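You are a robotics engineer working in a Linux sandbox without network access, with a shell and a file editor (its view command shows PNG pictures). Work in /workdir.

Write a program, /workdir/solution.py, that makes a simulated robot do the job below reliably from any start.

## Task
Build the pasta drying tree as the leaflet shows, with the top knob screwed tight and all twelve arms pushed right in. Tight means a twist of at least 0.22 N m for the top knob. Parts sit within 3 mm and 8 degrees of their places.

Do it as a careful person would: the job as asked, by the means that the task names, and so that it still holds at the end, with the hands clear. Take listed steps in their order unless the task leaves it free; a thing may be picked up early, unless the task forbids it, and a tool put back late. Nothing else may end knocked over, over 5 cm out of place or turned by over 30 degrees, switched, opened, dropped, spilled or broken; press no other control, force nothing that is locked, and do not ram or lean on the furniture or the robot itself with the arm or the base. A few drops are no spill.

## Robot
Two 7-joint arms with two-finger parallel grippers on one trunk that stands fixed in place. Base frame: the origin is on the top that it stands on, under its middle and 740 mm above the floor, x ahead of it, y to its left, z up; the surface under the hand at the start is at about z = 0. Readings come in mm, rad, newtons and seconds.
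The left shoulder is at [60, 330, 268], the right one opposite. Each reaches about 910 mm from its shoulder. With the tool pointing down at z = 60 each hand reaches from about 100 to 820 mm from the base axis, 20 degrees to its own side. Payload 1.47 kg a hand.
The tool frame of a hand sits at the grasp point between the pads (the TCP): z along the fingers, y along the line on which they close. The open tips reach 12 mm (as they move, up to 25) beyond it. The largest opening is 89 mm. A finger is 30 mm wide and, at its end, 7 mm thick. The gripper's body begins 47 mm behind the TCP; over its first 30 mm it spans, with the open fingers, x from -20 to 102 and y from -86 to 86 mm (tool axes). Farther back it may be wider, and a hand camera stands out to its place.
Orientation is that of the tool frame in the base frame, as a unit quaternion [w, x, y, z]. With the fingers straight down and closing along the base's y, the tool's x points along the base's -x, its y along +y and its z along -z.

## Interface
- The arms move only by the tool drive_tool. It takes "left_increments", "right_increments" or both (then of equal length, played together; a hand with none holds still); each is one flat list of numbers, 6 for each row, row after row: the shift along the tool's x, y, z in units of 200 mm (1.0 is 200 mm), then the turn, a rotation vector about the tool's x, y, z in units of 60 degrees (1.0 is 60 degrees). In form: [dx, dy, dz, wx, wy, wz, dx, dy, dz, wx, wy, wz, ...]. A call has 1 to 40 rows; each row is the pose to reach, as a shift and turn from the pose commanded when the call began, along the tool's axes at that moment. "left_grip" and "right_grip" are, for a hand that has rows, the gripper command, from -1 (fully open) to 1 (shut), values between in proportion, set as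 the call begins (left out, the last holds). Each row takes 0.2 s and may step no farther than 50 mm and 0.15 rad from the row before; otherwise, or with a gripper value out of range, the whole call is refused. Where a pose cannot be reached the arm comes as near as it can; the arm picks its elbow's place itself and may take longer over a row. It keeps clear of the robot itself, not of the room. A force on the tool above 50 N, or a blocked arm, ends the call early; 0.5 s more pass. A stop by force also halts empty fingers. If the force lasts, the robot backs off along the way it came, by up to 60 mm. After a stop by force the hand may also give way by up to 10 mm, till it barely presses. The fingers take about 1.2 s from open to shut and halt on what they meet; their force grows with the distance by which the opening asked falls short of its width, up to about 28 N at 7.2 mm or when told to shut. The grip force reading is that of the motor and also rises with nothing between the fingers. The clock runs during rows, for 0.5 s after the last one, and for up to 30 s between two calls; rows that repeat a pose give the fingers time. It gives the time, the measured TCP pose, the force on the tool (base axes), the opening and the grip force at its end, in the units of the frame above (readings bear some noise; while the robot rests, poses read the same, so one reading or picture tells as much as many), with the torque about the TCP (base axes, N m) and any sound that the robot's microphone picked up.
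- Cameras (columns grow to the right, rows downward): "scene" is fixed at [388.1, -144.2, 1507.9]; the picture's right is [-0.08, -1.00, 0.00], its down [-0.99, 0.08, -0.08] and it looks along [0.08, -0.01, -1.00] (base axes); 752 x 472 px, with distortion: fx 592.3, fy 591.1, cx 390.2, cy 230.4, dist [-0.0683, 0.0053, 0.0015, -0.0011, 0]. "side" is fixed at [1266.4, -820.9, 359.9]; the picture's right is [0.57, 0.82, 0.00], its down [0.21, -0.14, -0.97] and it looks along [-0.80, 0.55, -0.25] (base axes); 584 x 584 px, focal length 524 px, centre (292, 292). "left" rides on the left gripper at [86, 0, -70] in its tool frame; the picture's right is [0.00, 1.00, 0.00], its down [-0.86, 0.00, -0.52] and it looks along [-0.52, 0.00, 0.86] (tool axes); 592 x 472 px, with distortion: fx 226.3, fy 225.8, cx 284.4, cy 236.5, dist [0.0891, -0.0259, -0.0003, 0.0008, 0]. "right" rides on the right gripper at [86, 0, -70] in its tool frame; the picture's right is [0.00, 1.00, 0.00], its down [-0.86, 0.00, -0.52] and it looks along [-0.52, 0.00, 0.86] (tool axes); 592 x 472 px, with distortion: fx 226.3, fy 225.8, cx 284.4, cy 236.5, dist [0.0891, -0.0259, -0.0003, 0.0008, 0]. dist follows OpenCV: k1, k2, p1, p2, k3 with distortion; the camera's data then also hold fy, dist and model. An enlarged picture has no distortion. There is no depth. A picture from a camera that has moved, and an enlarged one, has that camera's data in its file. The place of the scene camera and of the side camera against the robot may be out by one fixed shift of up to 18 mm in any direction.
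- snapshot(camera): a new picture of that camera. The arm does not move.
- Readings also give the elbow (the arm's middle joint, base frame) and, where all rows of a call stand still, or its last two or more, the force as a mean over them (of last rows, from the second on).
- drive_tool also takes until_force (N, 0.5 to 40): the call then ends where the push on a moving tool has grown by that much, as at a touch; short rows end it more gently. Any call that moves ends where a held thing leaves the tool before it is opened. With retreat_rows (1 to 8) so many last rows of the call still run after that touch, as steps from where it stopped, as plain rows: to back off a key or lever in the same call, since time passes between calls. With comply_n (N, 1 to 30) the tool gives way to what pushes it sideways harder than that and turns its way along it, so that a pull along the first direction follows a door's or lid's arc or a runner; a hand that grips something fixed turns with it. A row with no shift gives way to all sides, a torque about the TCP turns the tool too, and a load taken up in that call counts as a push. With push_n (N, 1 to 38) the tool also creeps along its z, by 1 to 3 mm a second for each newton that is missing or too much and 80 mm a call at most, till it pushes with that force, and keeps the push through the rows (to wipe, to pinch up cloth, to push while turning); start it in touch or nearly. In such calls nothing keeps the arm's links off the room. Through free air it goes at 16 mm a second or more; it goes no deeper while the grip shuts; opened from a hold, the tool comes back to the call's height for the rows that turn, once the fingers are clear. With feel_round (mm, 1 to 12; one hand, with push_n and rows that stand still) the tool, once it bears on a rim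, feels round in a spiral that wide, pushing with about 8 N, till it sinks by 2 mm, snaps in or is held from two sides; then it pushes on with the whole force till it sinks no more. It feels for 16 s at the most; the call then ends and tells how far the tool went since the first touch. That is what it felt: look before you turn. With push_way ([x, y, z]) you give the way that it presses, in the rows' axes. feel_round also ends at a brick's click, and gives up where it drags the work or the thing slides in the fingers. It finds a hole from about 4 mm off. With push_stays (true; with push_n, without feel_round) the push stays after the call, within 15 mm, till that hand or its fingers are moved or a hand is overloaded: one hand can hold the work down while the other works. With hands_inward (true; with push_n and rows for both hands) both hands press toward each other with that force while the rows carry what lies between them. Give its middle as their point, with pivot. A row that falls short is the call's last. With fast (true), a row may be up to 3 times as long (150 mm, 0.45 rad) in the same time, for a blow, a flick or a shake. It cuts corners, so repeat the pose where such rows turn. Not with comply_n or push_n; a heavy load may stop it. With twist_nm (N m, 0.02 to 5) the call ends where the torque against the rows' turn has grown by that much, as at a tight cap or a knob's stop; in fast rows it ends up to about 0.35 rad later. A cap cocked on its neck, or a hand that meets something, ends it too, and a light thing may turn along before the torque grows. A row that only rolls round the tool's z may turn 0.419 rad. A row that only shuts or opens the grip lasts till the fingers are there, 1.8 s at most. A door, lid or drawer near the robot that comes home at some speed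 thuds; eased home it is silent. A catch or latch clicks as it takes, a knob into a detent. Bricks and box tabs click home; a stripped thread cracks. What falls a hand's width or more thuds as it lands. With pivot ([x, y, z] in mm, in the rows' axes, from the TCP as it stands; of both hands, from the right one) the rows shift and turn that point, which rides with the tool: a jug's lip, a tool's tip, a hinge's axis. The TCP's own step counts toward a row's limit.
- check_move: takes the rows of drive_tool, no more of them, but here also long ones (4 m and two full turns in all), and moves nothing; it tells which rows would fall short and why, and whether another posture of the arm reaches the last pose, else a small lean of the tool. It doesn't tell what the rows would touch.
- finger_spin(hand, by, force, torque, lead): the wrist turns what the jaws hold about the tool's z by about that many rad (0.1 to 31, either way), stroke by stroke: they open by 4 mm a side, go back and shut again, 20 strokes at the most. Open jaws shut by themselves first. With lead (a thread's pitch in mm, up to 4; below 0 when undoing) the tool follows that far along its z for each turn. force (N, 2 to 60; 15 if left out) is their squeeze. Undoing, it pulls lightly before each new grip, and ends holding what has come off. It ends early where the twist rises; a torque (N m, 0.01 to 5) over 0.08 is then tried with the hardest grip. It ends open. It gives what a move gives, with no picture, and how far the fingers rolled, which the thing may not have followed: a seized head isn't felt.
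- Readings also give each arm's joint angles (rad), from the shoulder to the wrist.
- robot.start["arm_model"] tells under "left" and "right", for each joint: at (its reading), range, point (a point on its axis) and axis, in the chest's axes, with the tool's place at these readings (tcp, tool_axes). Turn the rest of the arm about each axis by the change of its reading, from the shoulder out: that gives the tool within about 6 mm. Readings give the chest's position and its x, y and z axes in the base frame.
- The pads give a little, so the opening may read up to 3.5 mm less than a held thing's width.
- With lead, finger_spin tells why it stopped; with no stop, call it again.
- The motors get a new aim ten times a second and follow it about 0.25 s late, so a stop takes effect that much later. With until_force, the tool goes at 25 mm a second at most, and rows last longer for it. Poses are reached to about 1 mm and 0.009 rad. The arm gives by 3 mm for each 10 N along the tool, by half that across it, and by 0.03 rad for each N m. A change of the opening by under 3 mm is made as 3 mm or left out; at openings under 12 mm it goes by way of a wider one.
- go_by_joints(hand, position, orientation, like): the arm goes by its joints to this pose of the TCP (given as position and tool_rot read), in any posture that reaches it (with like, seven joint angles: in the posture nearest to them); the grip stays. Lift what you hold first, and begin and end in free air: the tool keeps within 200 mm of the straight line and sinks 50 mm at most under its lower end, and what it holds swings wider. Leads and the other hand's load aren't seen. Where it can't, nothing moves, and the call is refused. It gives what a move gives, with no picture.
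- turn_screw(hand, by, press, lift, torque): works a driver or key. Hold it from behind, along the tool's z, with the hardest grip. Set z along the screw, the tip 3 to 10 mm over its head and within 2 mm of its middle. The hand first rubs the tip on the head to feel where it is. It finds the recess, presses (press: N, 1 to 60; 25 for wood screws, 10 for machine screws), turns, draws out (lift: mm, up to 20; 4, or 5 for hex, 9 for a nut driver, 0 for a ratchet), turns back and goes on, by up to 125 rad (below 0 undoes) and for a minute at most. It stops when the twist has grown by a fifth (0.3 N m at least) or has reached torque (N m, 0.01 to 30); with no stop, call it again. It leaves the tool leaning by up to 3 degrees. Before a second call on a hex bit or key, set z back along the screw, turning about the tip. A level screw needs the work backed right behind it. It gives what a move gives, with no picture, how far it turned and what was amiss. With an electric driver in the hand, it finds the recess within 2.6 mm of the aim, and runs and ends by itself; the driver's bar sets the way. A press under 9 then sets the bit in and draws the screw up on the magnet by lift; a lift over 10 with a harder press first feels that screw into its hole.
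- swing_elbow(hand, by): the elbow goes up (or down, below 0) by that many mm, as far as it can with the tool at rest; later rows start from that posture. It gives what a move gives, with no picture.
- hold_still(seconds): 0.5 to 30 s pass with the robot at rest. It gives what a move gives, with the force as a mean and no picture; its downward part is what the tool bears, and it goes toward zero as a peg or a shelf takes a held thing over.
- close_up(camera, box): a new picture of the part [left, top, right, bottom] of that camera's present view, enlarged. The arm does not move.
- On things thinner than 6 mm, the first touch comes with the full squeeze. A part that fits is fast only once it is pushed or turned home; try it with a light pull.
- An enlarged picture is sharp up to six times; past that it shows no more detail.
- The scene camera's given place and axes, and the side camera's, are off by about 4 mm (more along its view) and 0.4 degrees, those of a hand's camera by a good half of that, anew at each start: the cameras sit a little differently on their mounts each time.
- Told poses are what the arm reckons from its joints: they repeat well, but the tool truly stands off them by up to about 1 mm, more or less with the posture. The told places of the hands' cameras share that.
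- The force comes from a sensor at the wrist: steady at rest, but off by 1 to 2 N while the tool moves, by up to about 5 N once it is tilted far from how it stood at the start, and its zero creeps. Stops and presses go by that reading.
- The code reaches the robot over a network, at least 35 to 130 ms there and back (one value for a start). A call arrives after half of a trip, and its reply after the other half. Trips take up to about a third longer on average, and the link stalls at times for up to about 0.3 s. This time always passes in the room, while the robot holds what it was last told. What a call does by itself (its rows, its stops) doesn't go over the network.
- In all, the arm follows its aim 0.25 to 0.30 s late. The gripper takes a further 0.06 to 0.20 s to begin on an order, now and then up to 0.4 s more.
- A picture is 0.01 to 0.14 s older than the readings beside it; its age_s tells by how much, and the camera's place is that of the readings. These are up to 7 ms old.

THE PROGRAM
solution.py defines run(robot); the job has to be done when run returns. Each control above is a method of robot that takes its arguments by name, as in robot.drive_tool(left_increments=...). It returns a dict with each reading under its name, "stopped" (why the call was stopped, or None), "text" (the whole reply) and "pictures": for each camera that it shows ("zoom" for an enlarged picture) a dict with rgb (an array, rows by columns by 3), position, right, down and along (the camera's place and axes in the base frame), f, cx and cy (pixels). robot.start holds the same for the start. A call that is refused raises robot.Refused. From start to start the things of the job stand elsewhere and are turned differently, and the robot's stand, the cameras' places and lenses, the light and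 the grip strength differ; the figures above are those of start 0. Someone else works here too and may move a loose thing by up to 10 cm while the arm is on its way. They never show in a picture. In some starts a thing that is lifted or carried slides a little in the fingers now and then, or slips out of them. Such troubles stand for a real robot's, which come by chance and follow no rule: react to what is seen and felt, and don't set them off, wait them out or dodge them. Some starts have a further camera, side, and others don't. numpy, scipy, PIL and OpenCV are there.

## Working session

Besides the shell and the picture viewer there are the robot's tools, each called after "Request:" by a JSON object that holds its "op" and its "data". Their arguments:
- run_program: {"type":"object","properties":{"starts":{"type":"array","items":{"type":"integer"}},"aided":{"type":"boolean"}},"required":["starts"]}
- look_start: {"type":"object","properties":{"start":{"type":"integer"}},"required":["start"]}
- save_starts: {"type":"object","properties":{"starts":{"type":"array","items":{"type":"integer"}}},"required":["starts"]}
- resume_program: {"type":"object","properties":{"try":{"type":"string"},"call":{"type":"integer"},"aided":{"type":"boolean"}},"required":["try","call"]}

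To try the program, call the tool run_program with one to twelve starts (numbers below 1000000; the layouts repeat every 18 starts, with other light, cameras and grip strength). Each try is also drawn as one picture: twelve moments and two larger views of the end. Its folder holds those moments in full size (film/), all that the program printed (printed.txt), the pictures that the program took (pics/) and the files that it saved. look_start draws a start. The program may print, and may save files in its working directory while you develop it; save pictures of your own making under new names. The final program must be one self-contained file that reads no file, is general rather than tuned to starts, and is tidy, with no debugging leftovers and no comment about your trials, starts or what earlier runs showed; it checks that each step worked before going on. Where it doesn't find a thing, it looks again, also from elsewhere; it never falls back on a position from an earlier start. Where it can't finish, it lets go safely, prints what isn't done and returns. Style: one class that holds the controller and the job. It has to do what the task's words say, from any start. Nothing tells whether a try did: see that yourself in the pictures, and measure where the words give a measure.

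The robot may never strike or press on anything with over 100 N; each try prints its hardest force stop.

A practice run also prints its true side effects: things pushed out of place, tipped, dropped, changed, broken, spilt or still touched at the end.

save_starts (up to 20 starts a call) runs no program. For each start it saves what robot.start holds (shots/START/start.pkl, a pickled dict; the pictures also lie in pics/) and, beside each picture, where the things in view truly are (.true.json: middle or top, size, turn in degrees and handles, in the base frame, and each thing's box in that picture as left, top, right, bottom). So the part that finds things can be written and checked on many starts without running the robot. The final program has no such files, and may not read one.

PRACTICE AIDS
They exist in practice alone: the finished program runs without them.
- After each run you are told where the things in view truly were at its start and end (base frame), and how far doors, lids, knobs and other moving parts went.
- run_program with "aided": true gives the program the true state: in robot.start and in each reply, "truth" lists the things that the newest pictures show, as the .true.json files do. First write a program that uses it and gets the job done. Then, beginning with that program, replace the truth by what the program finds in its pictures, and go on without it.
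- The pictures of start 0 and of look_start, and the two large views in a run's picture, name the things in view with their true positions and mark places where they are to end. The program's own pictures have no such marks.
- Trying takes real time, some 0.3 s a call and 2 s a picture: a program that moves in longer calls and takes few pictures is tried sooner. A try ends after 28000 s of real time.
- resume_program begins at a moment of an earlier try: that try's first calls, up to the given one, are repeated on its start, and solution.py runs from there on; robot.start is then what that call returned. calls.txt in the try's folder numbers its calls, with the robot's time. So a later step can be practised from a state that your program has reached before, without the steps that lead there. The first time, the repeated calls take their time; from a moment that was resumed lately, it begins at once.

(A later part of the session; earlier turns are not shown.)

```bash
cd /workdir; cat src/h_main.py; grep -n -E "measure|not where" runs/035_start149/log.txt | cut -c1-200 | tail -45
```

```text
    # ----- the whole job

    def prepare(self):
        """Raises the hands, measures their cameras, maps the room and looks for the parts."""
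        if not self.known.any():
            goals = {}
            for hand in HANDS:
                out = (self.tool(hand)[:3, 3] - SHOULDER[hand]) * (1, 1, 0)
                goals[hand] = pose(SHOULDER[hand] * (1, 1, 0) + unit(out) * min(np.linalg.norm(out), 560)
                                   + (430 + 30 * self.setbacks) * UP, self.tool(hand)[:3, :3])
            self.move(goals, 35, width=90)
            for hand in HANDS:
                self.calibrate(hand)
            for hand in HANDS:
                self.chart(hand, min((self.tool(hand) @ shift(y=y) for y in (90, -90)),
                                     key=lambda T: np.linalg.norm(T[:3, 3] - SHOULDER[hand])))
        self.search(LOOKS, 10, .6)
        self.log('loose', sorted((name, middle(name, T).round().tolist(), round(c, 2)) for name, T, c in self.loose))  #D
        self.ready = True

    def steps_left(self):
        """What remains to be done, in the leaflet's order: words and action for each step."""
        steps = [('look for the parts', self.prepare)] * (not self.ready)
        steps += [('stand the foot', self.place_foot)] * (self.tree is None)
        steps += [('bring far parts nearer', self.gather)] * (not self.gathered)
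        steps += [(f'fit the {name}', partial(self.mount_part, name)) for name in SEATS if name not in self.fitted]
        steps += [('screw the knob tight', self.screw_knob)] * (not self.tight)
        loose = sum(not self.arms.get(hole) for hole in range(12))
        return steps + [(f'push in {loose} arms', self.fit_pair)] * bool(loose)

    def build(self):
        """Works through the steps. One that fails is tried again, several times."""
        for _ in range(70):
            if not self.steps_left() or self.setbacks > 8:
                break
            words, step = self.steps_left()[0]
            self.checkpoint(words)  #D
            try:
                for hand in (hand for hand in HANDS if self.held[hand] and self.passing[hand]):
                    self.put_away(hand, hand)
                step()
                self.setbacks, self.dead_ends = 0, []
            except (RuntimeError, self.robot.Refused) as trouble:
                print(f'Could not {words}: {trouble}')
                self.setbacks += 1
        self.finish()
        if self.steps_left():
            print('Not done:', '; '.join(words for words, _ in self.steps_left()))
        else:
            print('The tree is built.')

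    def finish(self):
        """Puts down what the hands still hold and takes them clear."""
        for hand in HANDS:
            for _ in range(3):
                try:
                    if self.held[hand] and self.held[hand][0] in self.fitted + ['foot']:
                        self.let_go(hand)
                    elif self.held[hand]:
                        self.put_away(hand, hand)
                    if self.tree is not None:
                        self.make_way(hand, np.array([np.r_[self.tree[:3, 3], put(self.tree, 200 * UP), 170]]))
                    break
                except (RuntimeError, self.robot.Refused) as trouble:
                    print(f'Could not clear the {hand} hand: {trouble}')


def run(robot):
    TreeBuilder(robot).build()
160:368 633 measure arm [ 657.17 -424.53   22.  ] [134.95   0.  ] [0.85, 0.58] (0.9, 21.4, -0.0) True
296:522 815 measure arm [237.08  46.2   22.  ] [134.75   0.  ] [0.96, 0.63] (0.96, 21.8, -0.1) True
300:540 841 measure arm [ 682.94 -398.73   22.  ] [135.1   0. ] [0.85, 0.5] (0.87, 21.6, 0.9) True
384:651 976 measure arm [288.26  96.84  22.  ] [134.86   0.  ] [0.88, 0.49] (0.88, 21.6, -0.1) True
387:664 998 measure arm [ 759.27 -322.33   22.  ] [135.   0.] [0.87, 0.65] (0.9, 21.3, 0.7) True
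473:765 1123 measure arm [314.45 123.53  22.  ] [134.78   0.  ] [0.91, 0.48] (0.92, 21.5, -0.1) True
477:779 1145 measure arm [ 784.92 -296.55   22.  ] [135.06   0.  ] [0.83, 0.58] (0.84, 21.2, 0.5) True
560:879 1274 measure arm [154.89 -49.22   5.4 ] [46.55 -0.64] [0.56, 0.81, 0.95] (0.95, 5.4, -0.6) True
567:898 1304 measure arm [238.2   44.94  22.  ] [134.63   0.  ] [0.94, 0.67] (0.93, 21.7, -0.7) True
573:912 1333 measure arm [ 710.05 -374.03    6.  ] [134.52   0.  ] [0.45, 0.65] (0.56, 21.3, 0.4) True
574:Could not push in 4 arms: the arm is not where it was
581:923 1348 measure arm [ 710.65 -374.23    6.  ] [135.84   0.  ] [0.37, 0.58] (0.49, 19.8, -0.7) True
582:Could not push in 4 arms: the arm is not where it was
590:937 1367 measure arm [ 710.41 -374.81    6.  ] [135.25   0.  ] [0.41, 0.56] (0.51, 21.0, 0.3) True
591:Could not push in 4 arms: the arm is not where it was
599:948 1380 measure arm [ 709.71 -373.75    6.  ] [135.93   0.  ] [0.48, 0.52] (0.5, 21.4, 0.3) True
600:Could not push in 4 arms: the arm is not where it was
608:960 1397 measure arm [ 709.89 -373.57   18.11] [135.2    1.85] [0.48, 0.57, 0.88] (0.88, 18.1, 1.9) True
610:963 1400 measure arm [ 709.8 -373.6    6. ] [135.62   0.  ] [0.43, 0.62] (0.49, 21.1, 0.2) True
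611:Could not push in 4 arms: the arm is not where it was
617:974 1414 measure arm [ 710.27 -373.4     6.  ] [135.89   0.  ] [0.47, 0.59] (0.48, 21.4, 0.2) True
621:980 1423 measure arm [149.48 169.8    6.  ] [-116.68    0.  ] [0.55, 0.82] (0.88, 7.3, 1.6) True
628:996 1447 measure arm [313.81 122.87  22.  ] [-45.43   0.  ] [0.87, 0.69] (0.9, 21.5, -0.2) True
936:1301 1807 measure arm [ 710.43 -373.75    6.  ] [135.92   0.  ] [0.42, 0.55] (0.55, 21.3, 0.6) True
940:1306 1816 measure arm [313.86 123.22  21.02] [-45.17   0.02] [0.84, 0.57, 0.93] (0.93, 21.0, 0.0) True
1095:1472 2009 measure arm [ 710.93 -373.83    6.  ] [135.23   0.  ] [0.48, 0.56] (0.56, 21.0, 0.1) True
1100:1484 2026 measure arm [ 709.64 -372.87   13.28] [135.53   3.2 ] [0.51, 0.55, 0.71] (0.71, 13.3, 3.2) True
1105:1493 2036 measure arm [ 709.32 -374.04    6.  ] [135.24   0.  ] [0.48, 0.57] (0.55, 20.2, -0.5) True
1107:1498 2042 measure arm [ 503.43 -126.02    6.  ] [127.96   0.  ] [0.09, 0.12] (0.17, 21.0, -0.0) False
1133:1571 2147 measure arm [ 734.29 -346.99   21.03] [135.24  -0.23] [0.79, 0.59, 0.93] (0.93, 21.0, -0.2) True
1139:1592 2184 measure arm [314.67 122.72  22.  ] [134.96   0.  ] [0.81, 0.62] (0.88, 21.0, -0.4) True
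1148:1609 2211 measure arm [ 708.53 -372.11   21.33] [135.24  -0.78] [0.77, 0.61, 0.88] (0.88, 21.3, -0.8) True
1150:1614 2217 measure arm [ 501.79 -124.89   22.  ] [132.21   0.  ] [0.16, 0.09] (0.2, 21.8, 0.7) False
1152:1617 2220 measure arm [247.44  93.19   6.  ] [134.84   0.  ] [0.15, 0.18] (0.2, 15.9, 3.6) False
1154:1621 2226 measure arm [ 709.21 -372.86   21.12] [135.2   -0.36] [0.77, 0.52, 0.91] (0.91, 21.1, -0.4) True
1159:1633 2241 measure arm [ 699.96 -364.26   13.66] [135.37  -4.75] [0.26, 0.5, 0.72] (0.72, 13.7, -4.7) True
1164:1645 2258 measure arm [ 709.61 -373.18   22.  ] [135.34   0.  ] [0.88, 0.46] (0.93, 21.3, 0.0) True
1169:1659 2278 measure arm [ 708.83 -372.79   21.15] [135.27  -0.39] [0.73, 0.59, 0.88] (0.88, 21.1, -0.4) True
1174:1671 2295 measure arm [ 708.57 -371.99   21.29] [135.21  -0.74] [0.78, 0.59, 0.9] (0.9, 21.3, -0.7) True
1179:1686 2316 measure arm [ 709.22 -372.96   22.  ] [135.25   0.  ] [0.84, 0.53] (0.89, 21.7, -0.3) True
1186:1704 2354 measure arm [ 708.86 -372.62   21.03] [135.29  -0.33] [0.73, 0.53, 0.84] (0.84, 21.0, -0.3) True
1191:1714 2368 measure arm [ 709.15 -373.09   22.  ] [135.31   0.  ] [0.88, 0.55] (0.91, 21.5, -0.8) True
1196:1726 2386 measure arm [ 708.34 -372.16   21.23] [135.32  -0.82] [0.8, 0.63, 0.91] (0.91, 21.2, -0.8) True
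1199:1729 2389 measure arm [ 709.47 -372.97   21.3 ] [135.29  -0.33] [0.77, 0.59, 0.88] (0.88, 21.3, -0.3) True
1205:1745 2415 measure arm [264.    71.08  22.  ] [135.19   0.  ] [0.96, 0.61] (0.99, 21.4, 0.5) True
```

```bash
cd /workdir; grep -n "def measure" -A48 src/e_see.py; sed -n '1093,1215p' runs/035_start149/log.txt | cut -c1-150 | grep -v -E "^[0-9]+ [0-9]+ +-?[0-9]+ +[-0-9]" | head -120; cat runs/035_start149/printed.txt
```

```text
170:    def measure(self, hand, part):
171-        """Looks closely at a loose part under the hand and returns what is now known of it."""
172-        def fitted(guess, sigma):
173-            x, share = fit(lambda x: [(SHAPES[name], lying(name, guess, x), picture)], sigma)
174-            T = lying(name, guess, x)
175-            return share[0] - .4 * (not looks_like(picture, name, T, name in RODS)), T
176-
177-        name, T, certainty = part
178-        around = [rim(bulk(name)[2] + 8, False, 8)[0] + z * UP for z in (-8, length(name) + 8)]
179-        picture = self.picture(hand, put(T, np.vstack(around)))
180-        if name in RODS:
181-            resting = [level(middle(name, T) * (1, 1, 0) + z * UP, T[:3, 2] * (1, 1, 0)) @ shift(z=-length(name) / 2)
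182-                       for z in LOOKS[name][2]]
183-            resting += [guess @ shift(z=sum(bulk(name)[:2])) @ turn(y=np.pi) for guess in resting if name != 'arm']
184-            fits = [fitted(guess, [6, 6, .04]) for guess in resting]
185-            leaning = max((fitted(guess, [4, 4, .03, 5, .05]) for _, guess in fits), key=lambda f: f[0])
186-            fits += [leaning] * int(leaning[0] > max(f[0] for f in fits) + .08)
187-        else:
188-            fits = [fitted(T, [6, 6, .06] if name == 'foot' else [6, 6, .3, 1.2])]
189-        share, T = max(fits, key=lambda f: f[0])
190-        self.log('measure', name, middle(name, T), np.degrees([bearing(T[:3, 2 * (name in RODS)]), T[2, 2] * (name in RODS)]), [round(f[0], 2) for f in fits], name in RODS and (round(leaning[0], 2), middle(name, leaning[1])[2].round(1), np.degrees(leaning[1][2, 2]).round(1)), looks_like(picture, name, T, name in RODS))  #D
191-        self.draw(picture, [(SHAPES[name], T)])  #D
192-        self.forget(part)
193-        if share <= (.68 if name == 'arm' else .6 - .02 * min(self.setbacks, 4)):
194-            if certainty > .5:
195-                self.suspect(middle(name, part[1]), 130)
196-            self.phantoms.append((name, middle(name, part[1])))
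197-            raise RuntimeError(f'the {name} is not where it was')
198-        if name in RODS:
199-            back = picture['eye'][:3, 3] - middle(name, T)
200-            T = shift(*back / back[2] * max(0, LOOKS[name][2][-1] - middle(name, T)[2])) @ T
201-        self.note(name, T, 2.)
202-        return self.loose[-1]
203-
204-    def still_holds(self, hand):
205-        """Makes sure that the fingers still hold their part."""
206-        name = self.held[hand][0]
207-        if abs(self.opening(hand) - GRIPS[name][0]) > 4:
208-            self.held[hand] = None
209-            self.suspect(self.tool(hand)[:3, 3], 200)
210-            raise RuntimeError(f'the {name} is not in the {hand} hand as it should be')
211-
212-    def check_hold(self, hand, also=np.zeros((0, 3))):
213-        """Measures how the part sits in the fingers, from a picture that also shows some points. Returns the picture."""
214-        def fitted(sigma, search=True, start=0):
215-            def moved(x):
216-                return nudge(np.r_[(start + x)[:5], 0]) @ hold @ turn(z=x[5])
217-
218-            x, share = fit(lambda x: [(SHAPES[name], tool @ moved(x), picture)], sigma, search)
1467 2001   found [('arm', 1.81), ('arm', 1.79)]
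1467 2001   takes arm True None [('left', inf), ('right', 2.3)]
1472 2009 measure arm [ 710.93 -373.83    6.  ] [135.23   0.  ] [0.48, 0.56] (0.56, 21.0, 0.1) True
1472 2009 glance [ 710. -370.    0.] right 2.18
1478 2017 warmth right 0.5 606
1479 2017   found [('arm', 1.79), ('arm', 1.75)]
1479 2017   takes arm True None [('left', inf), ('right', 2.1)]
1484 2026 measure arm [ 709.64 -372.87   13.28] [135.53   3.2 ] [0.51, 0.55, 0.71] (0.71, 13.3, 3.2) True
1484 2026 glance [260.  50.   0.] left 0.44
1489 2032 warmth left 0.55 882
1490 2032   found [('arm', 0.16)]
1490 2032   takes arm True None [('left', inf), ('right', 1.7)]
1493 2036 measure arm [ 709.32 -374.04    6.  ] [135.24   0.  ] [0.48, 0.57] (0.55, 20.2, -0.5) True
1493 2036   takes arm True None [('left', 4.4), ('right', 6.2)]
1498 2042 measure arm [ 503.43 -126.02    6.  ] [127.96   0.  ] [0.09, 0.12] (0.17, 21.0, -0.0) False
1498 2042 glance [-110.  -60.    0.] right 4.43
1506 2053 warmth right 0.5 472
1507 2053   found [('arm', 0.26)]
1507 2053 glance [ 240. -460.    0.] left 2.22
1523 2079 warmth left 0.56 370
1524 2079   found []
1524 2079 glance [ 700. -370.    0.] right 2.06
1531 2090 warmth right 0.5 841
1532 2090   found [('arm', 1.77), ('arm', 1.74)]
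1532 2090 glance [ 390. -310.    0.] right 2.59
1536 2095 warmth right 0.5 284
1537 2095   found [('arm', 1.85), ('arm', 1.81)]
1537 2095 glance [-50.   0.   0.] left 6.41
1543 2105 warmth left 0.55 719
1544 2105   found []
1544 2105 glance [ -70. -320.    0.] left 2.0
1551 2115 warmth left 0.55 315
1552 2115   found [('arm', 0.3)]
1552 2115 turn 60.0 right 2.13
1558 2126   locate right [ 0.24 -0.2  -0.31] [-0.44 -0.31  0.52] [0.92 1.   0.77 0.74 0.6  0.53 0.62 0.38 0.78 0.92 0.93]
1562 2135   torque [-0.01, 0.03, -0.38] [ 0.4 -0.3 -0.2]
1563 2136   torque [0.0, 0.04, 0.04] [ 0.5 -0.3 -0.1]
1566 2140   locate right [-0.3   0.34 -0.2 ] [ 0.3   0.24 -0.01] [0.89 0.17 0.61 0.69 0.35 0.78 0.42 0.05 0.85 0.94 0.78]
1566 2140 pair 6 -89 1.0
1566 2140 choose_arm left 22.65 ('right', array([ 735.38, -347.85,   22.  ]), True)
1571 2147 measure arm [ 734.29 -346.99   21.03] [135.24  -0.23] [0.79, 0.59, 0.93] (0.93, 21.0, -0.2) True
1574 2154 take right arm [ 1.    0.08 -0.29] 11.5
1576 2157 put_away right left arm [313.86 123.22  22.  ]
1579 2162   hold right arm 0.81 0.79 [-0.09 -0.01 -1.34 -0.01 -0.07 -0.  ] tip [-0.11 -0.   -1.24] 
1582 2167   ! drive_tool stopped in row 3 (right hand): the force on the tool changed by as much as was asked
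1584 2171 choose_arm left 2.2 ('left', array([313.86, 123.22,  22.  ]), False)
1592 2184 measure arm [314.67 122.72  22.  ] [134.96   0.  ] [0.81, 0.62] (0.88, 21.0, -0.4) True
1595 2191 take left arm [ 0.    0.02 -1.27] 11.5
1597 2193 choose_arm right inf []
Could not push in 2 arms: the right hand did not get an arm
1597 2193 == push in 2 arms cpu 105 real 4349 mem 444
1597 2193 glance [ 530. -100.    0.] right 0.68
1604 2204 warmth right 0.5 469
1605 2204   found [('arm', 0.98), ('arm', 0.8), ('arm', 0.26)]
1605 2204   takes arm True None [('right', 2.0)]
1609 2211 measure arm [ 708.53 -372.11   21.33] [135.24  -0.78] [0.77, 0.61, 0.88] (0.88, 21.3, -0.8) True
1609 2211   takes arm True None [('right', 5.3)]
1614 2217 measure arm [ 501.79 -124.89   22.  ] [132.21   0.  ] [0.16, 0.09] (0.2, 21.8, 0.7) False
1614 2217   takes arm True None [('right', 0.9)]
1617 2220 measure arm [247.44  93.19   6.  ] [134.84   0.  ] [0.15, 0.18] (0.2, 15.9, 3.6) False
1617 2220   takes arm True None [('right', 2.3)]
1621 2226 measure arm [ 709.21 -372.86   21.12] [135.2   -0.36] [0.77, 0.52, 0.91] (0.91, 21.1, -0.4) True
1621 2226 glance [ 330. -440.    0.] right 1.02
1627 2232 warmth right 0.5 713
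1628 2232   found [('arm', 0.84)]
1628 2232   takes arm True None [('right', 2.0)]
1633 2241 measure arm [ 699.96 -364.26   13.66] [135.37  -4.75] [0.26, 0.5, 0.72] (0.72, 13.7, -4.7) True
1633 2241 glance [ 520. -120.    0.] right 0.56
1639 2250 warmth right 0.5 723
1640 2250   found [('arm', 0.95)]
1640 2250   takes arm True None [('right', 2.5)]
1645 2258 measure arm [ 709.61 -373.18   22.  ] [135.34   0.  ] [0.88, 0.46] (0.93, 21.3, 0.0) True
1645 2258 glance [ -30. -190.    0.] right 3.34
1652 2268 warmth right 0.5 334
1653 2268   found []
1653 2268   takes arm True None [('right', 2.4)]
1659 2278 measure arm [ 708.83 -372.79   21.15] [135.27  -0.39] [0.73, 0.59, 0.88] (0.88, 21.1, -0.4) True
1659 2278 glance [ 390. -280.    0.] right 1.59
1665 2287 warmth right 0.5 607
1666 2287   found [('arm', 0.88)]
1666 2287   takes arm True None [('right', 2.2)]
1671 2295 measure arm [ 708.57 -371.99   21.29] [135.21  -0.74] [0.78, 0.59, 0.9] (0.9, 21.3, -0.7) True
1671 2295 glance [ -60. -300.    0.] right 3.2
1679 2305 warmth right 0.5 62
1680 2305   found []
1680 2305   takes arm True None [('right', 2.5)]
1686 2316 measure arm [ 709.22 -372.96   22.  ] [135.25   0.  ] [0.84, 0.53] (0.89, 21.7, -0.3) True
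1686 2316 glance [ 20. -50.   0.] right 3.41
1686 2316 no route right [ 2.17 -0.86 -0.04  1.91 -0.06  1.86  0.1 ] True
1687 2322 no route right [ 2.17 -0.86 -0.04  1.91 -0.06  1.86  0.1 ] True
1696 2341 warmth right 0.5 665
1697 2341   found []
1697 2341   takes arm True None [('right', 2.5)]
1704 2354 measure arm [ 708.86 -372.62   21.03] [135.29  -0.33] [0.73, 0.53, 0.84] (0.84, 21.0, -0.3) True
1704 2354 glance [ 430. -310.    0.] right 3.1
1709 2362 warmth right 0.5 493
1710 2362   found [('arm', 0.9)]
1710 2362   takes arm True None [('right', 2.1)]
1714 2368 measure arm [ 709.15 -373.09   22.  ] [135.31   0.  ] [0.88, 0.55] (0.91, 21.5, -0.8) True
1714 2368 glance [ 340. -330.    0.] right 2.56
1720 2378 warmth right 0.5 498
1721 2378   found [('arm', 0.97)]
1721 2378   takes arm True None [('right', 2.4)]
1726 2386 measure arm [ 708.34 -372.16   21.23] [135.32  -0.82] [0.8, 0.63, 0.91] (0.91, 21.2, -0.8) True
1726 2386 pair 6 -89 1.0
1726 2386 choose_arm right 25.53 ('right', array([ 708.34, -372.16,   21.23]), True)
1729 2389 measure arm [ 709.47 -372.97   21.3 ] [135.29  -0.33] [0.77, 0.59, 0.88] (0.88, 21.3, -0.3) True
1732 2395 take right arm [-0.01  0.29  0.47] 11.5
1734 2398 put_away right right arm [262.84  71.6   22.  ]
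1737 2403   hold right arm 0.72 0.83 [ 0.14  0.11 -0.57 -0.06  0.01 -0.  ] tip [ 0.15  0.13 -0.58] 
1740 2409   ! drive_tool stopped in row 2 (right hand): the force on the tool changed by as much as was asked
1742 2412 choose_arm right 0.95 ('right', array([262.84,  71.6 ,  22.  ]), False)
1745 2415 measure arm [264.    71.08  22.  ] [135.19   0.  ] [0.96, 0.61] (0.99, 21.4, 0.5) True
1748 2422 take right arm [ 0.01 -0.46 -1.38] 11.5
1750 2424 face 6 1.04
1764 2450   hold left arm 0.81 0.81 [ 0.   -0.05 -0.27 -0.2  -0.89  0.  ] tip [-0.96  0.16  0.97] 
1765 2450   hold right arm 0.82 0.89 [ 0.1   0.1  -0.28 -0.28 -0.76  0.  ] tip [-0.73  0.41  0.79] 
1765 2450   locate left [-0.3   0.64 -0.05] [ 0.17 -0.31  0.08] [0.86 0.42 0.71 0.7  0.42 0.   0.53 0.96 0.26 0.62 0.56 0.81]
1765 2450   locate right [ 0.14 -0.2  -0.35] [-0.14  0.42 -0.29] [0.8  0.79 0.35 0.63 0.   0.72 0.4  0.23 0.95 0.55 0.79 0.82]
1765 2450   locate left [-0.09 -0.04 -0.07] [ 0.02 -0.12  0.72] [0.89 0.81]
Could not bring far parts nearer: the right hand did not get hold of the arm
Could not push in 4 arms: the arm is not where it was
Could not push in 4 arms: the arm is not where it was
Could not push in 4 arms: the arm is not where it was
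Could not push in 4 arms: the arm is not where it was
Could not push in 4 arms: the arm is not where it was
Could not push in 4 arms: an arm did not go into its hole
Could not push in 2 arms: the right hand did not get an arm
The tree is built.
```

```bash
cd /workdir; grep -n "def check_hold" -A40 src/e_see.py; grep -n "def table_grip" -A14 src/b_parts.py; grep -n -E "put_away|choose_arm|take |Could|hold" runs/035_start146/log.txt | tail -60 | cut -c1-190
```

```text
212:    def check_hold(self, hand, also=np.zeros((0, 3))):
213-        """Measures how the part sits in the fingers, from a picture that also shows some points. Returns the picture."""
214-        def fitted(sigma, search=True, start=0):
215-            def moved(x):
216-                return nudge(np.r_[(start + x)[:5], 0]) @ hold @ turn(z=x[5])
217-
218-            x, share = fit(lambda x: [(SHAPES[name], tool @ moved(x), picture)], sigma, search)
219-            return share[0] - .06 * np.any(start), moved(x)
220-
221-        self.still_holds(hand)
222-        name, hold = self.held[hand]
223-        near = np.vstack([rim(bulk(name)[2] + 3, False, 8)[0] + z * UP for z in (-3, min(length(name), 40))])
224-        picture, tool = self.picture(hand, np.vstack([put(self.tool(hand) @ hold, near), also])), self.tool(hand)
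225-        firm, wide = fitted([.5, .3, .5, .004, .003, .08]), np.array([4, .6, 4, .015, .06, .1])
226-        fits = [fitted(wide, False), fitted(wide)]
227-        while len(fits) < 8 and max(share for share, _ in fits + [firm]) < .8:
228-            fits.append(fitted(wide, start=self.random.normal(0, 1.8 * wide)))
229-        slid = max(fits, key=lambda f: f[0])
230-        # A rod's distance from the camera shows only faintly, so it takes clear signs that it has slid.
231-        needed = .15 if name in RODS and np.linalg.norm((slid[1] - firm[1])[:3, 3]) < 3 else .04 if name in RODS else -.03
232-        self.held[hand] = name, (slid if slid[0] > firm[0] + needed else firm)[1]
233-        self.log('  hold', hand, name, firm[0], slid[0], offset(slid[1] @ inv(hold)) * np.repeat([1, 57.3], 3), 'tip', (slid[1] - hold)[:3, 3], 'SLID' * bool(slid[0] > firm[0] + needed))  #D
234-        self.draw(picture, [(SHAPES[name], tool @ self.held[hand][1])])  #D
235-        return picture
236-
237-    def locate(self, hand, picture, shapes, frame, sigma):
238-        """Corrects a frame by a picture of the shapes that stand in it; sigma is for its shift and its turn.
239-
240-        Returns it with the share of the first shape's edges that were found."""
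241-        load = [(SHAPES[self.held[hand][0]], self.tool(hand) @ self.held[hand][1], picture)] if self.held[hand] else []
242-
243-        def scene(x):
244-            return [(shape, frame @ nudge(x) @ T, picture) for shape, T in shapes] + load
245-
246-        x, share = fit(scene, sigma)
247-        if share[0] < .8:
248-            wide = fit(scene, np.multiply(sigma, [3, 3, 1, 1, 1, 2.5]))
249-            x, share = wide if wide[1].sum() > share.sum() + .08 else (x, share)
250-        self.log('  locate', hand, x[:3], np.degrees(x[3:]), share)  #D
251-        self.draw(picture, [entry[:2] for entry in scene(x)])  #D
252-        if share[0] < .45:
19:def table_grip(name, T, spot, lean, flip):
20-    """The tool's pose on a rod that lies low, at some spot along it, with the fingertips just off what it lies on."""
21-    below = np.clip(put(T, spot * UP)[2] + 1, bulk(name)[2] + 1, bulk(name)[2] + 3)
22-    above = fingertip(GRIPS[name][0]) * np.cos(lean) + 12 * np.sin(lean) - below
23-    return shift(z=spot) @ turn(y=flip) @ rod_grip(0, above, lean)
24-
25-
26-# Solids are coaxial: low end, high end, radius, fillet, is it a hexagon. Holes: frame, radius, is it a hexagon.
27-ARM_HOLES = [(hole_frame(hole) @ shift(z=28.9), 5.95, False) for hole in range(12)]
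28-SHAPES = dict(
29-    foot=dict(solids=[(0, 18, 84.9, 1.4, False), (18, 44, 18.95, 1.6, False)],
30-              holes=[(shift(z=44), 8.1, True), (shift(62, 0, 44), 5.3, False)]),
31-    post=dict(solids=[(0, 25, 7.8, 2, True), (25, 190.4, 14.05, 1.2, False), (190.5, 265, 7, 1.2, True),
32-                      (265, 275, 3.8, 1, False)]),
33-    wand=dict(solids=[(0, 148.5, 4.8, 1.1, False), (148.5, 180, 7.9, 2.7, False)]),
619:997 1516 put_away left left arm [240. 300.   6.]
620:1009 1536   hold left arm 0.74 0.77 [ 0.14 -0.01 -0.95  0.02 -0.92  0.  ] tip [-0.2  -0.02  0.25] 
622:1013 1545 choose_arm left 17.43 ('right', array([173.17, 153.51,  22.  ]), False)
624:1030 1574 take right arm [ 0.15  0.54 -1.76] 12.0
625:1032 1576 put_away right left arm [316.2  135.12  22.  ]
626:1040 1590   hold right arm 0.78 0.78 [ 0.58  0.11 -0.71 -0.19 -0.09  0.  ] tip [ 0.48  0.32 -0.57] 
628:1044 1598 choose_arm left -4.5 ('left', array([316.2 , 135.12,  22.  ]), False)
630:1055 1617 take left arm [ 0.69 -0.21 -1.1 ] 11.5
631:1057 1619 choose_arm right 13.14 ('right', array([ 190., -730.,    6.]), True)
634:1065 1633 take right arm [-0.1   0.08 -2.73] 11.5
635:1067 1635 put_away right right arm [ 270.53 -566.17   22.  ]
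636:1070 1639   hold right arm 0.67 0.83 [-0.23  0.08  0.03 -0.07  0.21  0.  ] tip [-0.15  0.1  -0.25] SLID
638:1074 1647 choose_arm right 1.78 ('right', array([ 270.53, -566.17,   22.  ]), False)
641:1081 1658 take right arm [ 1.18  0.   -2.21] 11.5
643:1097 1683   hold left arm 0.81 0.85 [ 0.81 -0.06 -0.26  0.23 -0.63  0.  ] tip [ 0.12 -0.31  0.62] 
644:1098 1683   hold right arm 0.82 0.84 [ 0.51  0.1  -0.62 -0.23 -0.9   0.  ] tip [-0.48  0.35  0.63] 
905:1346 1970 choose_arm left 15.79 ('left', array([240., 300.,   6.]), True)
908:1357 1988 take left arm [-0.04 -0.18 -3.33] 11.5
909:1359 1991 put_away left left arm [260. 300.   6.]
910:1361 1993   hold left arm 0.77 0.77 [ 0.58 -0.12 -1.45  0.14 -1.82  0.  ] tip [-0.11 -0.17  0.92] 
912:1365 2001 choose_arm left 19.88 ('left', array([260., 300.,   6.]), True)
915:1372 2011 take left arm [-0.13 -0.08 -3.13] 11.5
916:1374 2013 put_away left left arm [250. 330.   6.]
917:1376 2015   hold left arm 0.77 0.81 [-0.03 -0.21 -0.04  0.16  0.03  0.  ] tip [-0.02 -0.27 -0.08] 
919:1380 2022 choose_arm left 24.57 ('left', array([250., 330.,   6.]), False)
922:1390 2038 take left arm [ 2.89  0.21 -4.12] 11.5
923:1392 2041 choose_arm right 25.08 ('right', array([  84.03, -492.95,    9.5 ]), False)
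925:1402 2060 take right arm [-0.26 -0.09 -0.84] 11.5
927:1423 2089   hold left arm 0.89 0.93 [ 0.85  0.01  0.09 -0.08 -1.   -0.  ] tip [-0.41  0.12  1.36] 
928:1424 2089   hold right arm 0.82 0.88 [ 0.92  0.05  0.52 -0.32 -1.34 -0.  ] tip [-0.65  0.43  2.32] 
1209:Could not push in 2 arms: an arm did not go into its hole
1213:1678 2370   hold left arm 0.25 0.68 [-12.1   -1.     0.26  -2.53   0.21   0.  ] tip [-11.84   2.16  -0.09] SLID
1417:Could not push in 2 arms: an arm did not go into its hole
1419:1868 2582 put_away left left arm [279.58 139.7   22.  ]
1420:1880 2605   hold left arm 0.18 0.42 [-12.18  -1.59   9.54   2.56  -3.04  -0.  ] tip [-16.07  -4.87  12.71] SLID
1421:Could not push in 2 arms: the arm met nothing to lie on
1423:1884 2612 put_away left left arm [315.81 135.05  22.  ]
1424:1887 2616   hold left arm 0.3 0.42 [ 2.98  0.28  1.25 -0.61  1.85 -0.  ] tip [ 5.69  1.17 -0.23] SLID
1425:Could not push in 2 arms: the arm met nothing to lie on
1427:1891 2624 put_away left left arm [240. 330.   6.]
1428:1894 2628   hold left arm 0.46 0.46 [ 1.36  0.16  0.16 -0.36  0.38  0.  ] tip [ 1.92  0.69 -0.17] 
1429:Could not push in 2 arms: the arm met nothing to lie on
1431:1898 2637 put_away left left arm [249.84 329.61   6.  ]
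1432:1902 2642   hold left arm 0.3 0.53 [ 8.81  0.9   8.25  0.43 -6.06 -0.  ] tip [-0.38  0.25 13.25] SLID
1433:Could not push in 2 arms: the arm met nothing to lie on
1435:1906 2650 put_away left left arm [ 240. -370.    6.]
1436:1920 2671   hold left arm 0.56 0.64 [-1.54  0.31 -6.76  0.05  2.09  0.  ] tip [ 1.99  0.23 -8.71] SLID
1437:Could not push in 2 arms: the arm met nothing to lie on
1439:1924 2680 put_away left left arm [-90. 110.   6.]
1442:1939 2720   hold left arm 0.56 0.6 [ 0.27 -0.04  0.93 -0.13 -0.33 -0.  ] tip [-0.25  0.16  1.24] 
1443:Could not push in 2 arms: the arm met nothing to lie on
1445:1943 2728 put_away left left arm [ -80. -160.    6.]
1450:Could not push in 2 arms: the left hand found no way
1451:1943 2728 put_away left left arm [-100. -160.    6.]
1456:Could not clear the left hand: the left hand found no way
1457:1949 2768 put_away left left arm [-120.  -90.    6.]
1459:1972 2807   hold left arm 0.74 0.72 [-0.24  0.14  1.1   0.16 -0.   -0.  ] tip [-0.25 -0.11  1.09] 
1460:Could not clear the left hand: the arm met nothing to lie on
1461:1976 2815 put_away left left arm [ -90. -330.    6.]
1462:1982 2827   hold left arm 0.64 0.64 [-0.69  0.04 -1.22 -0.06  0.79  0.  ] tip [ 0.53  0.14 -1.97] 
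```

```bash
cd /workdir; ls runs/035_start149 | head -20; ls runs/035_start149 | grep -E "091[0-3]|_91[0-3]|164[4-6]"; ls runs/035_start149/pics | grep -E "^0?91[0-3]"; grep -n "def draw" -A22 src/z_dev.py
```

```text
calls.txt
ck0000.pkl
ck0066.pkl
ck0088.pkl
ck0105.pkl
ck0116.pkl
ck0131.pkl
ck0155.pkl
ck0187.pkl
ck0210.pkl
ck0231.pkl
ck0251.pkl
ck0281.pkl
ck0351.pkl
ck0502.pkl
ck0634.pkl
ck0750.pkl
ck0861.pkl
ck0912.pkl
ck0923.pkl
ck0912.pkl
ent0912_7.pkl
ent1645_0.pkl
fit0912_7.jpg
fit1645_0.jpg
pic0912.pkl
pic1645.pkl
47:    def draw(self, picture, entries):
48-        im = picture['rgb'][..., ::-1].copy()
49-        for shape, T in entries:
50-            pts = outline(shape, put(inv(T), picture['eye'][:3, 3]))[0]
51-            for u in pixels(picture, put(T, pts)):
52-                cv2.circle(im, (int(round(u[0] * 8)), int(round(u[1] * 8))), 6, (0, 255, 0), -1, cv2.LINE_AA, 3)
53-        self.drawn = getattr(self, 'drawn', 0) + 1
54-        keep(f'ent{self.n:04d}_{self.drawn % 10}.pkl', entries)
55-        keep(f'fit{self.n:04d}_{self.drawn % 10}.jpg', cv2.imencode('.jpg', im)[1].tobytes())
56-
57-    def checkpoint(self, words):
58-        self.log('==', words, f'cpu {time.process_time():.0f} real {time.time() - self.t0:.0f} mem {resource.getrusage(0).ru_maxrss // 1024}')
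59-        D = {k: v for k, v in self.__dict__.items() if k not in ('robot', 'now', 't0')}
60-        D['room'] = None
61-        D['cloud'] = np.int16(np.clip(D['cloud'], -3000, 3000).round())
62-        D['lens'] = {h: dict(p) for h, p in D['lens'].items()}
63-        D['now'] = {k: v for k, v in self.now.items() if k != 'pictures'}
64-        if self.n != getattr(self, 'kept', None):
65-            self.kept = self.n
66-            keep(f'ck{self.n:04d}.pkl', D)
67-        if STOP and STOP in words:
68-            raise StopIteration
69-
```

```bash
cd /workdir; python3 -c "
import cv2,numpy as np
a=[cv2.imread('runs/035_start149/'+f) for f in ('fit0912_7.jpg','fit1645_0.jpg')]
h=700
a=[cv2.resize(x,(int(x.shape[1]*h/x.shape[0]),h)) for x in a]
cv2.imwrite('tmp/v149.png',np.hstack(a))"; grep -n "def search" -A50 src/e_see.py; grep -n "def note" -A22 src/e_see.py
```

```text
145:    def search(self, names, looks, sure=0.):
146-        """Looks over the table till all parts of some kinds are known; tells whether they are.
147-
148-        It looks first near the other parts, and where something lies that is not accounted for."""
149-        within = np.min([np.linalg.norm((MAP - SHOULDER[hand])[..., :2], axis=2) for hand in HANDS], 0)
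150-        within = (within < 800) & (within > 110) & (capsule_gaps(MAP, MAST[:1]) > 10)
151-        for look in range(looks + 1):
152-            if 'arm' in names and (look == looks or self.lacking('arm', 0) <= 0):
153-                self.examine_arms()
154-            if all(self.lacking(name, 1 if name == 'arm' else sure) <= 0 for name in names):
155-                return True
156-            if look < looks:
157-                known = np.vstack([self.standing(), *(capsule(*part[:2]) for part in self.loose if part[2] > .5), MAST[0]])
158-                gaps = capsule_gaps(MAP, known * (1, 1, 0, 1, 1, 0, 1))
159-                chance = (.1 + np.exp(-(gaps / 280) ** 2)) * np.where((self.bare > 0) | (gaps < 12), .1, 1)
160-                self.glance(self.unseen * chance * self.table * within)
161-        return False
162-
163-    def find(self, name):
164-        """Returns what is known of a part. If it is not found, a false sighting may hide it: the next search starts afresh."""
165-        if not (self.search([name], 5, .55) or self.search([name], 4)):
166-            self.loose, self.phantoms = [part for part in self.loose if part[0] == 'arm' and self.racked(part[1])], []
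167-            raise RuntimeError(f'the {name} is nowhere to be seen')
168-        return next(part for part in self.loose if part[0] == name)
169-
170-    def measure(self, hand, part):
171-        """Looks closely at a loose part under the hand and returns what is now known of it."""
172-        def fitted(guess, sigma):
173-            x, share = fit(lambda x: [(SHAPES[name], lying(name, guess, x), picture)], sigma)
174-            T = lying(name, guess, x)
175-            return share[0] - .4 * (not looks_like(picture, name, T, name in RODS)), T
176-
177-        name, T, certainty = part
178-        around = [rim(bulk(name)[2] + 8, False, 8)[0] + z * UP for z in (-8, length(name) + 8)]
179-        picture = self.picture(hand, put(T, np.vstack(around)))
180-        if name in RODS:
181-            resting = [level(middle(name, T) * (1, 1, 0) + z * UP, T[:3, 2] * (1, 1, 0)) @ shift(z=-length(name) / 2)
182-                       for z in LOOKS[name][2]]
183-            resting += [guess @ shift(z=sum(bulk(name)[:2])) @ turn(y=np.pi) for guess in resting if name != 'arm']
184-            fits = [fitted(guess, [6, 6, .04]) for guess in resting]
185-            leaning = max((fitted(guess, [4, 4, .03, 5, .05]) for _, guess in fits), key=lambda f: f[0])
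186-            fits += [leaning] * int(leaning[0] > max(f[0] for f in fits) + .08)
187-        else:
188-            fits = [fitted(T, [6, 6, .06] if name == 'foot' else [6, 6, .3, 1.2])]
189-        share, T = max(fits, key=lambda f: f[0])
190-        self.log('measure', name, middle(name, T), np.degrees([bearing(T[:3, 2 * (name in RODS)]), T[2, 2] * (name in RODS)]), [round(f[0], 2) for f in fits], name in RODS and (round(leaning[0], 2), middle(name, leaning[1])[2].round(1), np.degrees(leaning[1][2, 2]).round(1)), looks_like(picture, name, T, name in RODS))  #D
191-        self.draw(picture, [(SHAPES[name], T)])  #D
192-        self.forget(part)
193-        if share <= (.68 if name == 'arm' else .6 - .02 * min(self.setbacks, 4)):
194-            if certainty > .5:
195-                self.suspect(middle(name, part[1]), 130)
107:    def note(self, name, T, certainty):
108-        """Keeps a part in mind, unless a surer sighting contradicts it. The post, which may pass for an arm, yields to none."""
109-        def clashes(other, S, _):
110-            if other == name != 'arm':
111-                return True
112-            core = np.linspace(*put(T, np.outer([.25, .75], UP) * length(name)), 9)
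113-            return np.median(distance_from((other, S), core * (1, 1, 0))) < 9
114-
115-        certainty -= .2 * sum(name == other and np.linalg.norm(at - middle(name, T)) < 15 for other, at in self.phantoms)
116-        rivals = [part for part in self.loose if clashes(*part)]
117-        if certainty > 0 and all(part[2] <= certainty or (name, part[0]) == ('post', 'arm') for part in rivals):
118-            self.forget(*(part for part in rivals if part[2] <= certainty and (name, part[0]) != ('arm', 'post')))
119-            self.loose.append((name, T, certainty))
120-
121-    def forget(self, *parts):
122-        self.loose = [part for part in self.loose if not any(part is gone for gone in parts)]
123-
124-    def suspect(self, place, radius):
125-        """Makes the next search begin around a place."""
126-        self.unseen = np.maximum(self.unseen, .2 + 40 * (np.linalg.norm((MAP - place)[..., :2], axis=2) < radius))
127-
128-    def lacking(self, name, sure):
129-        """How many parts of a kind are neither in use nor known with more than some certainty."""
```

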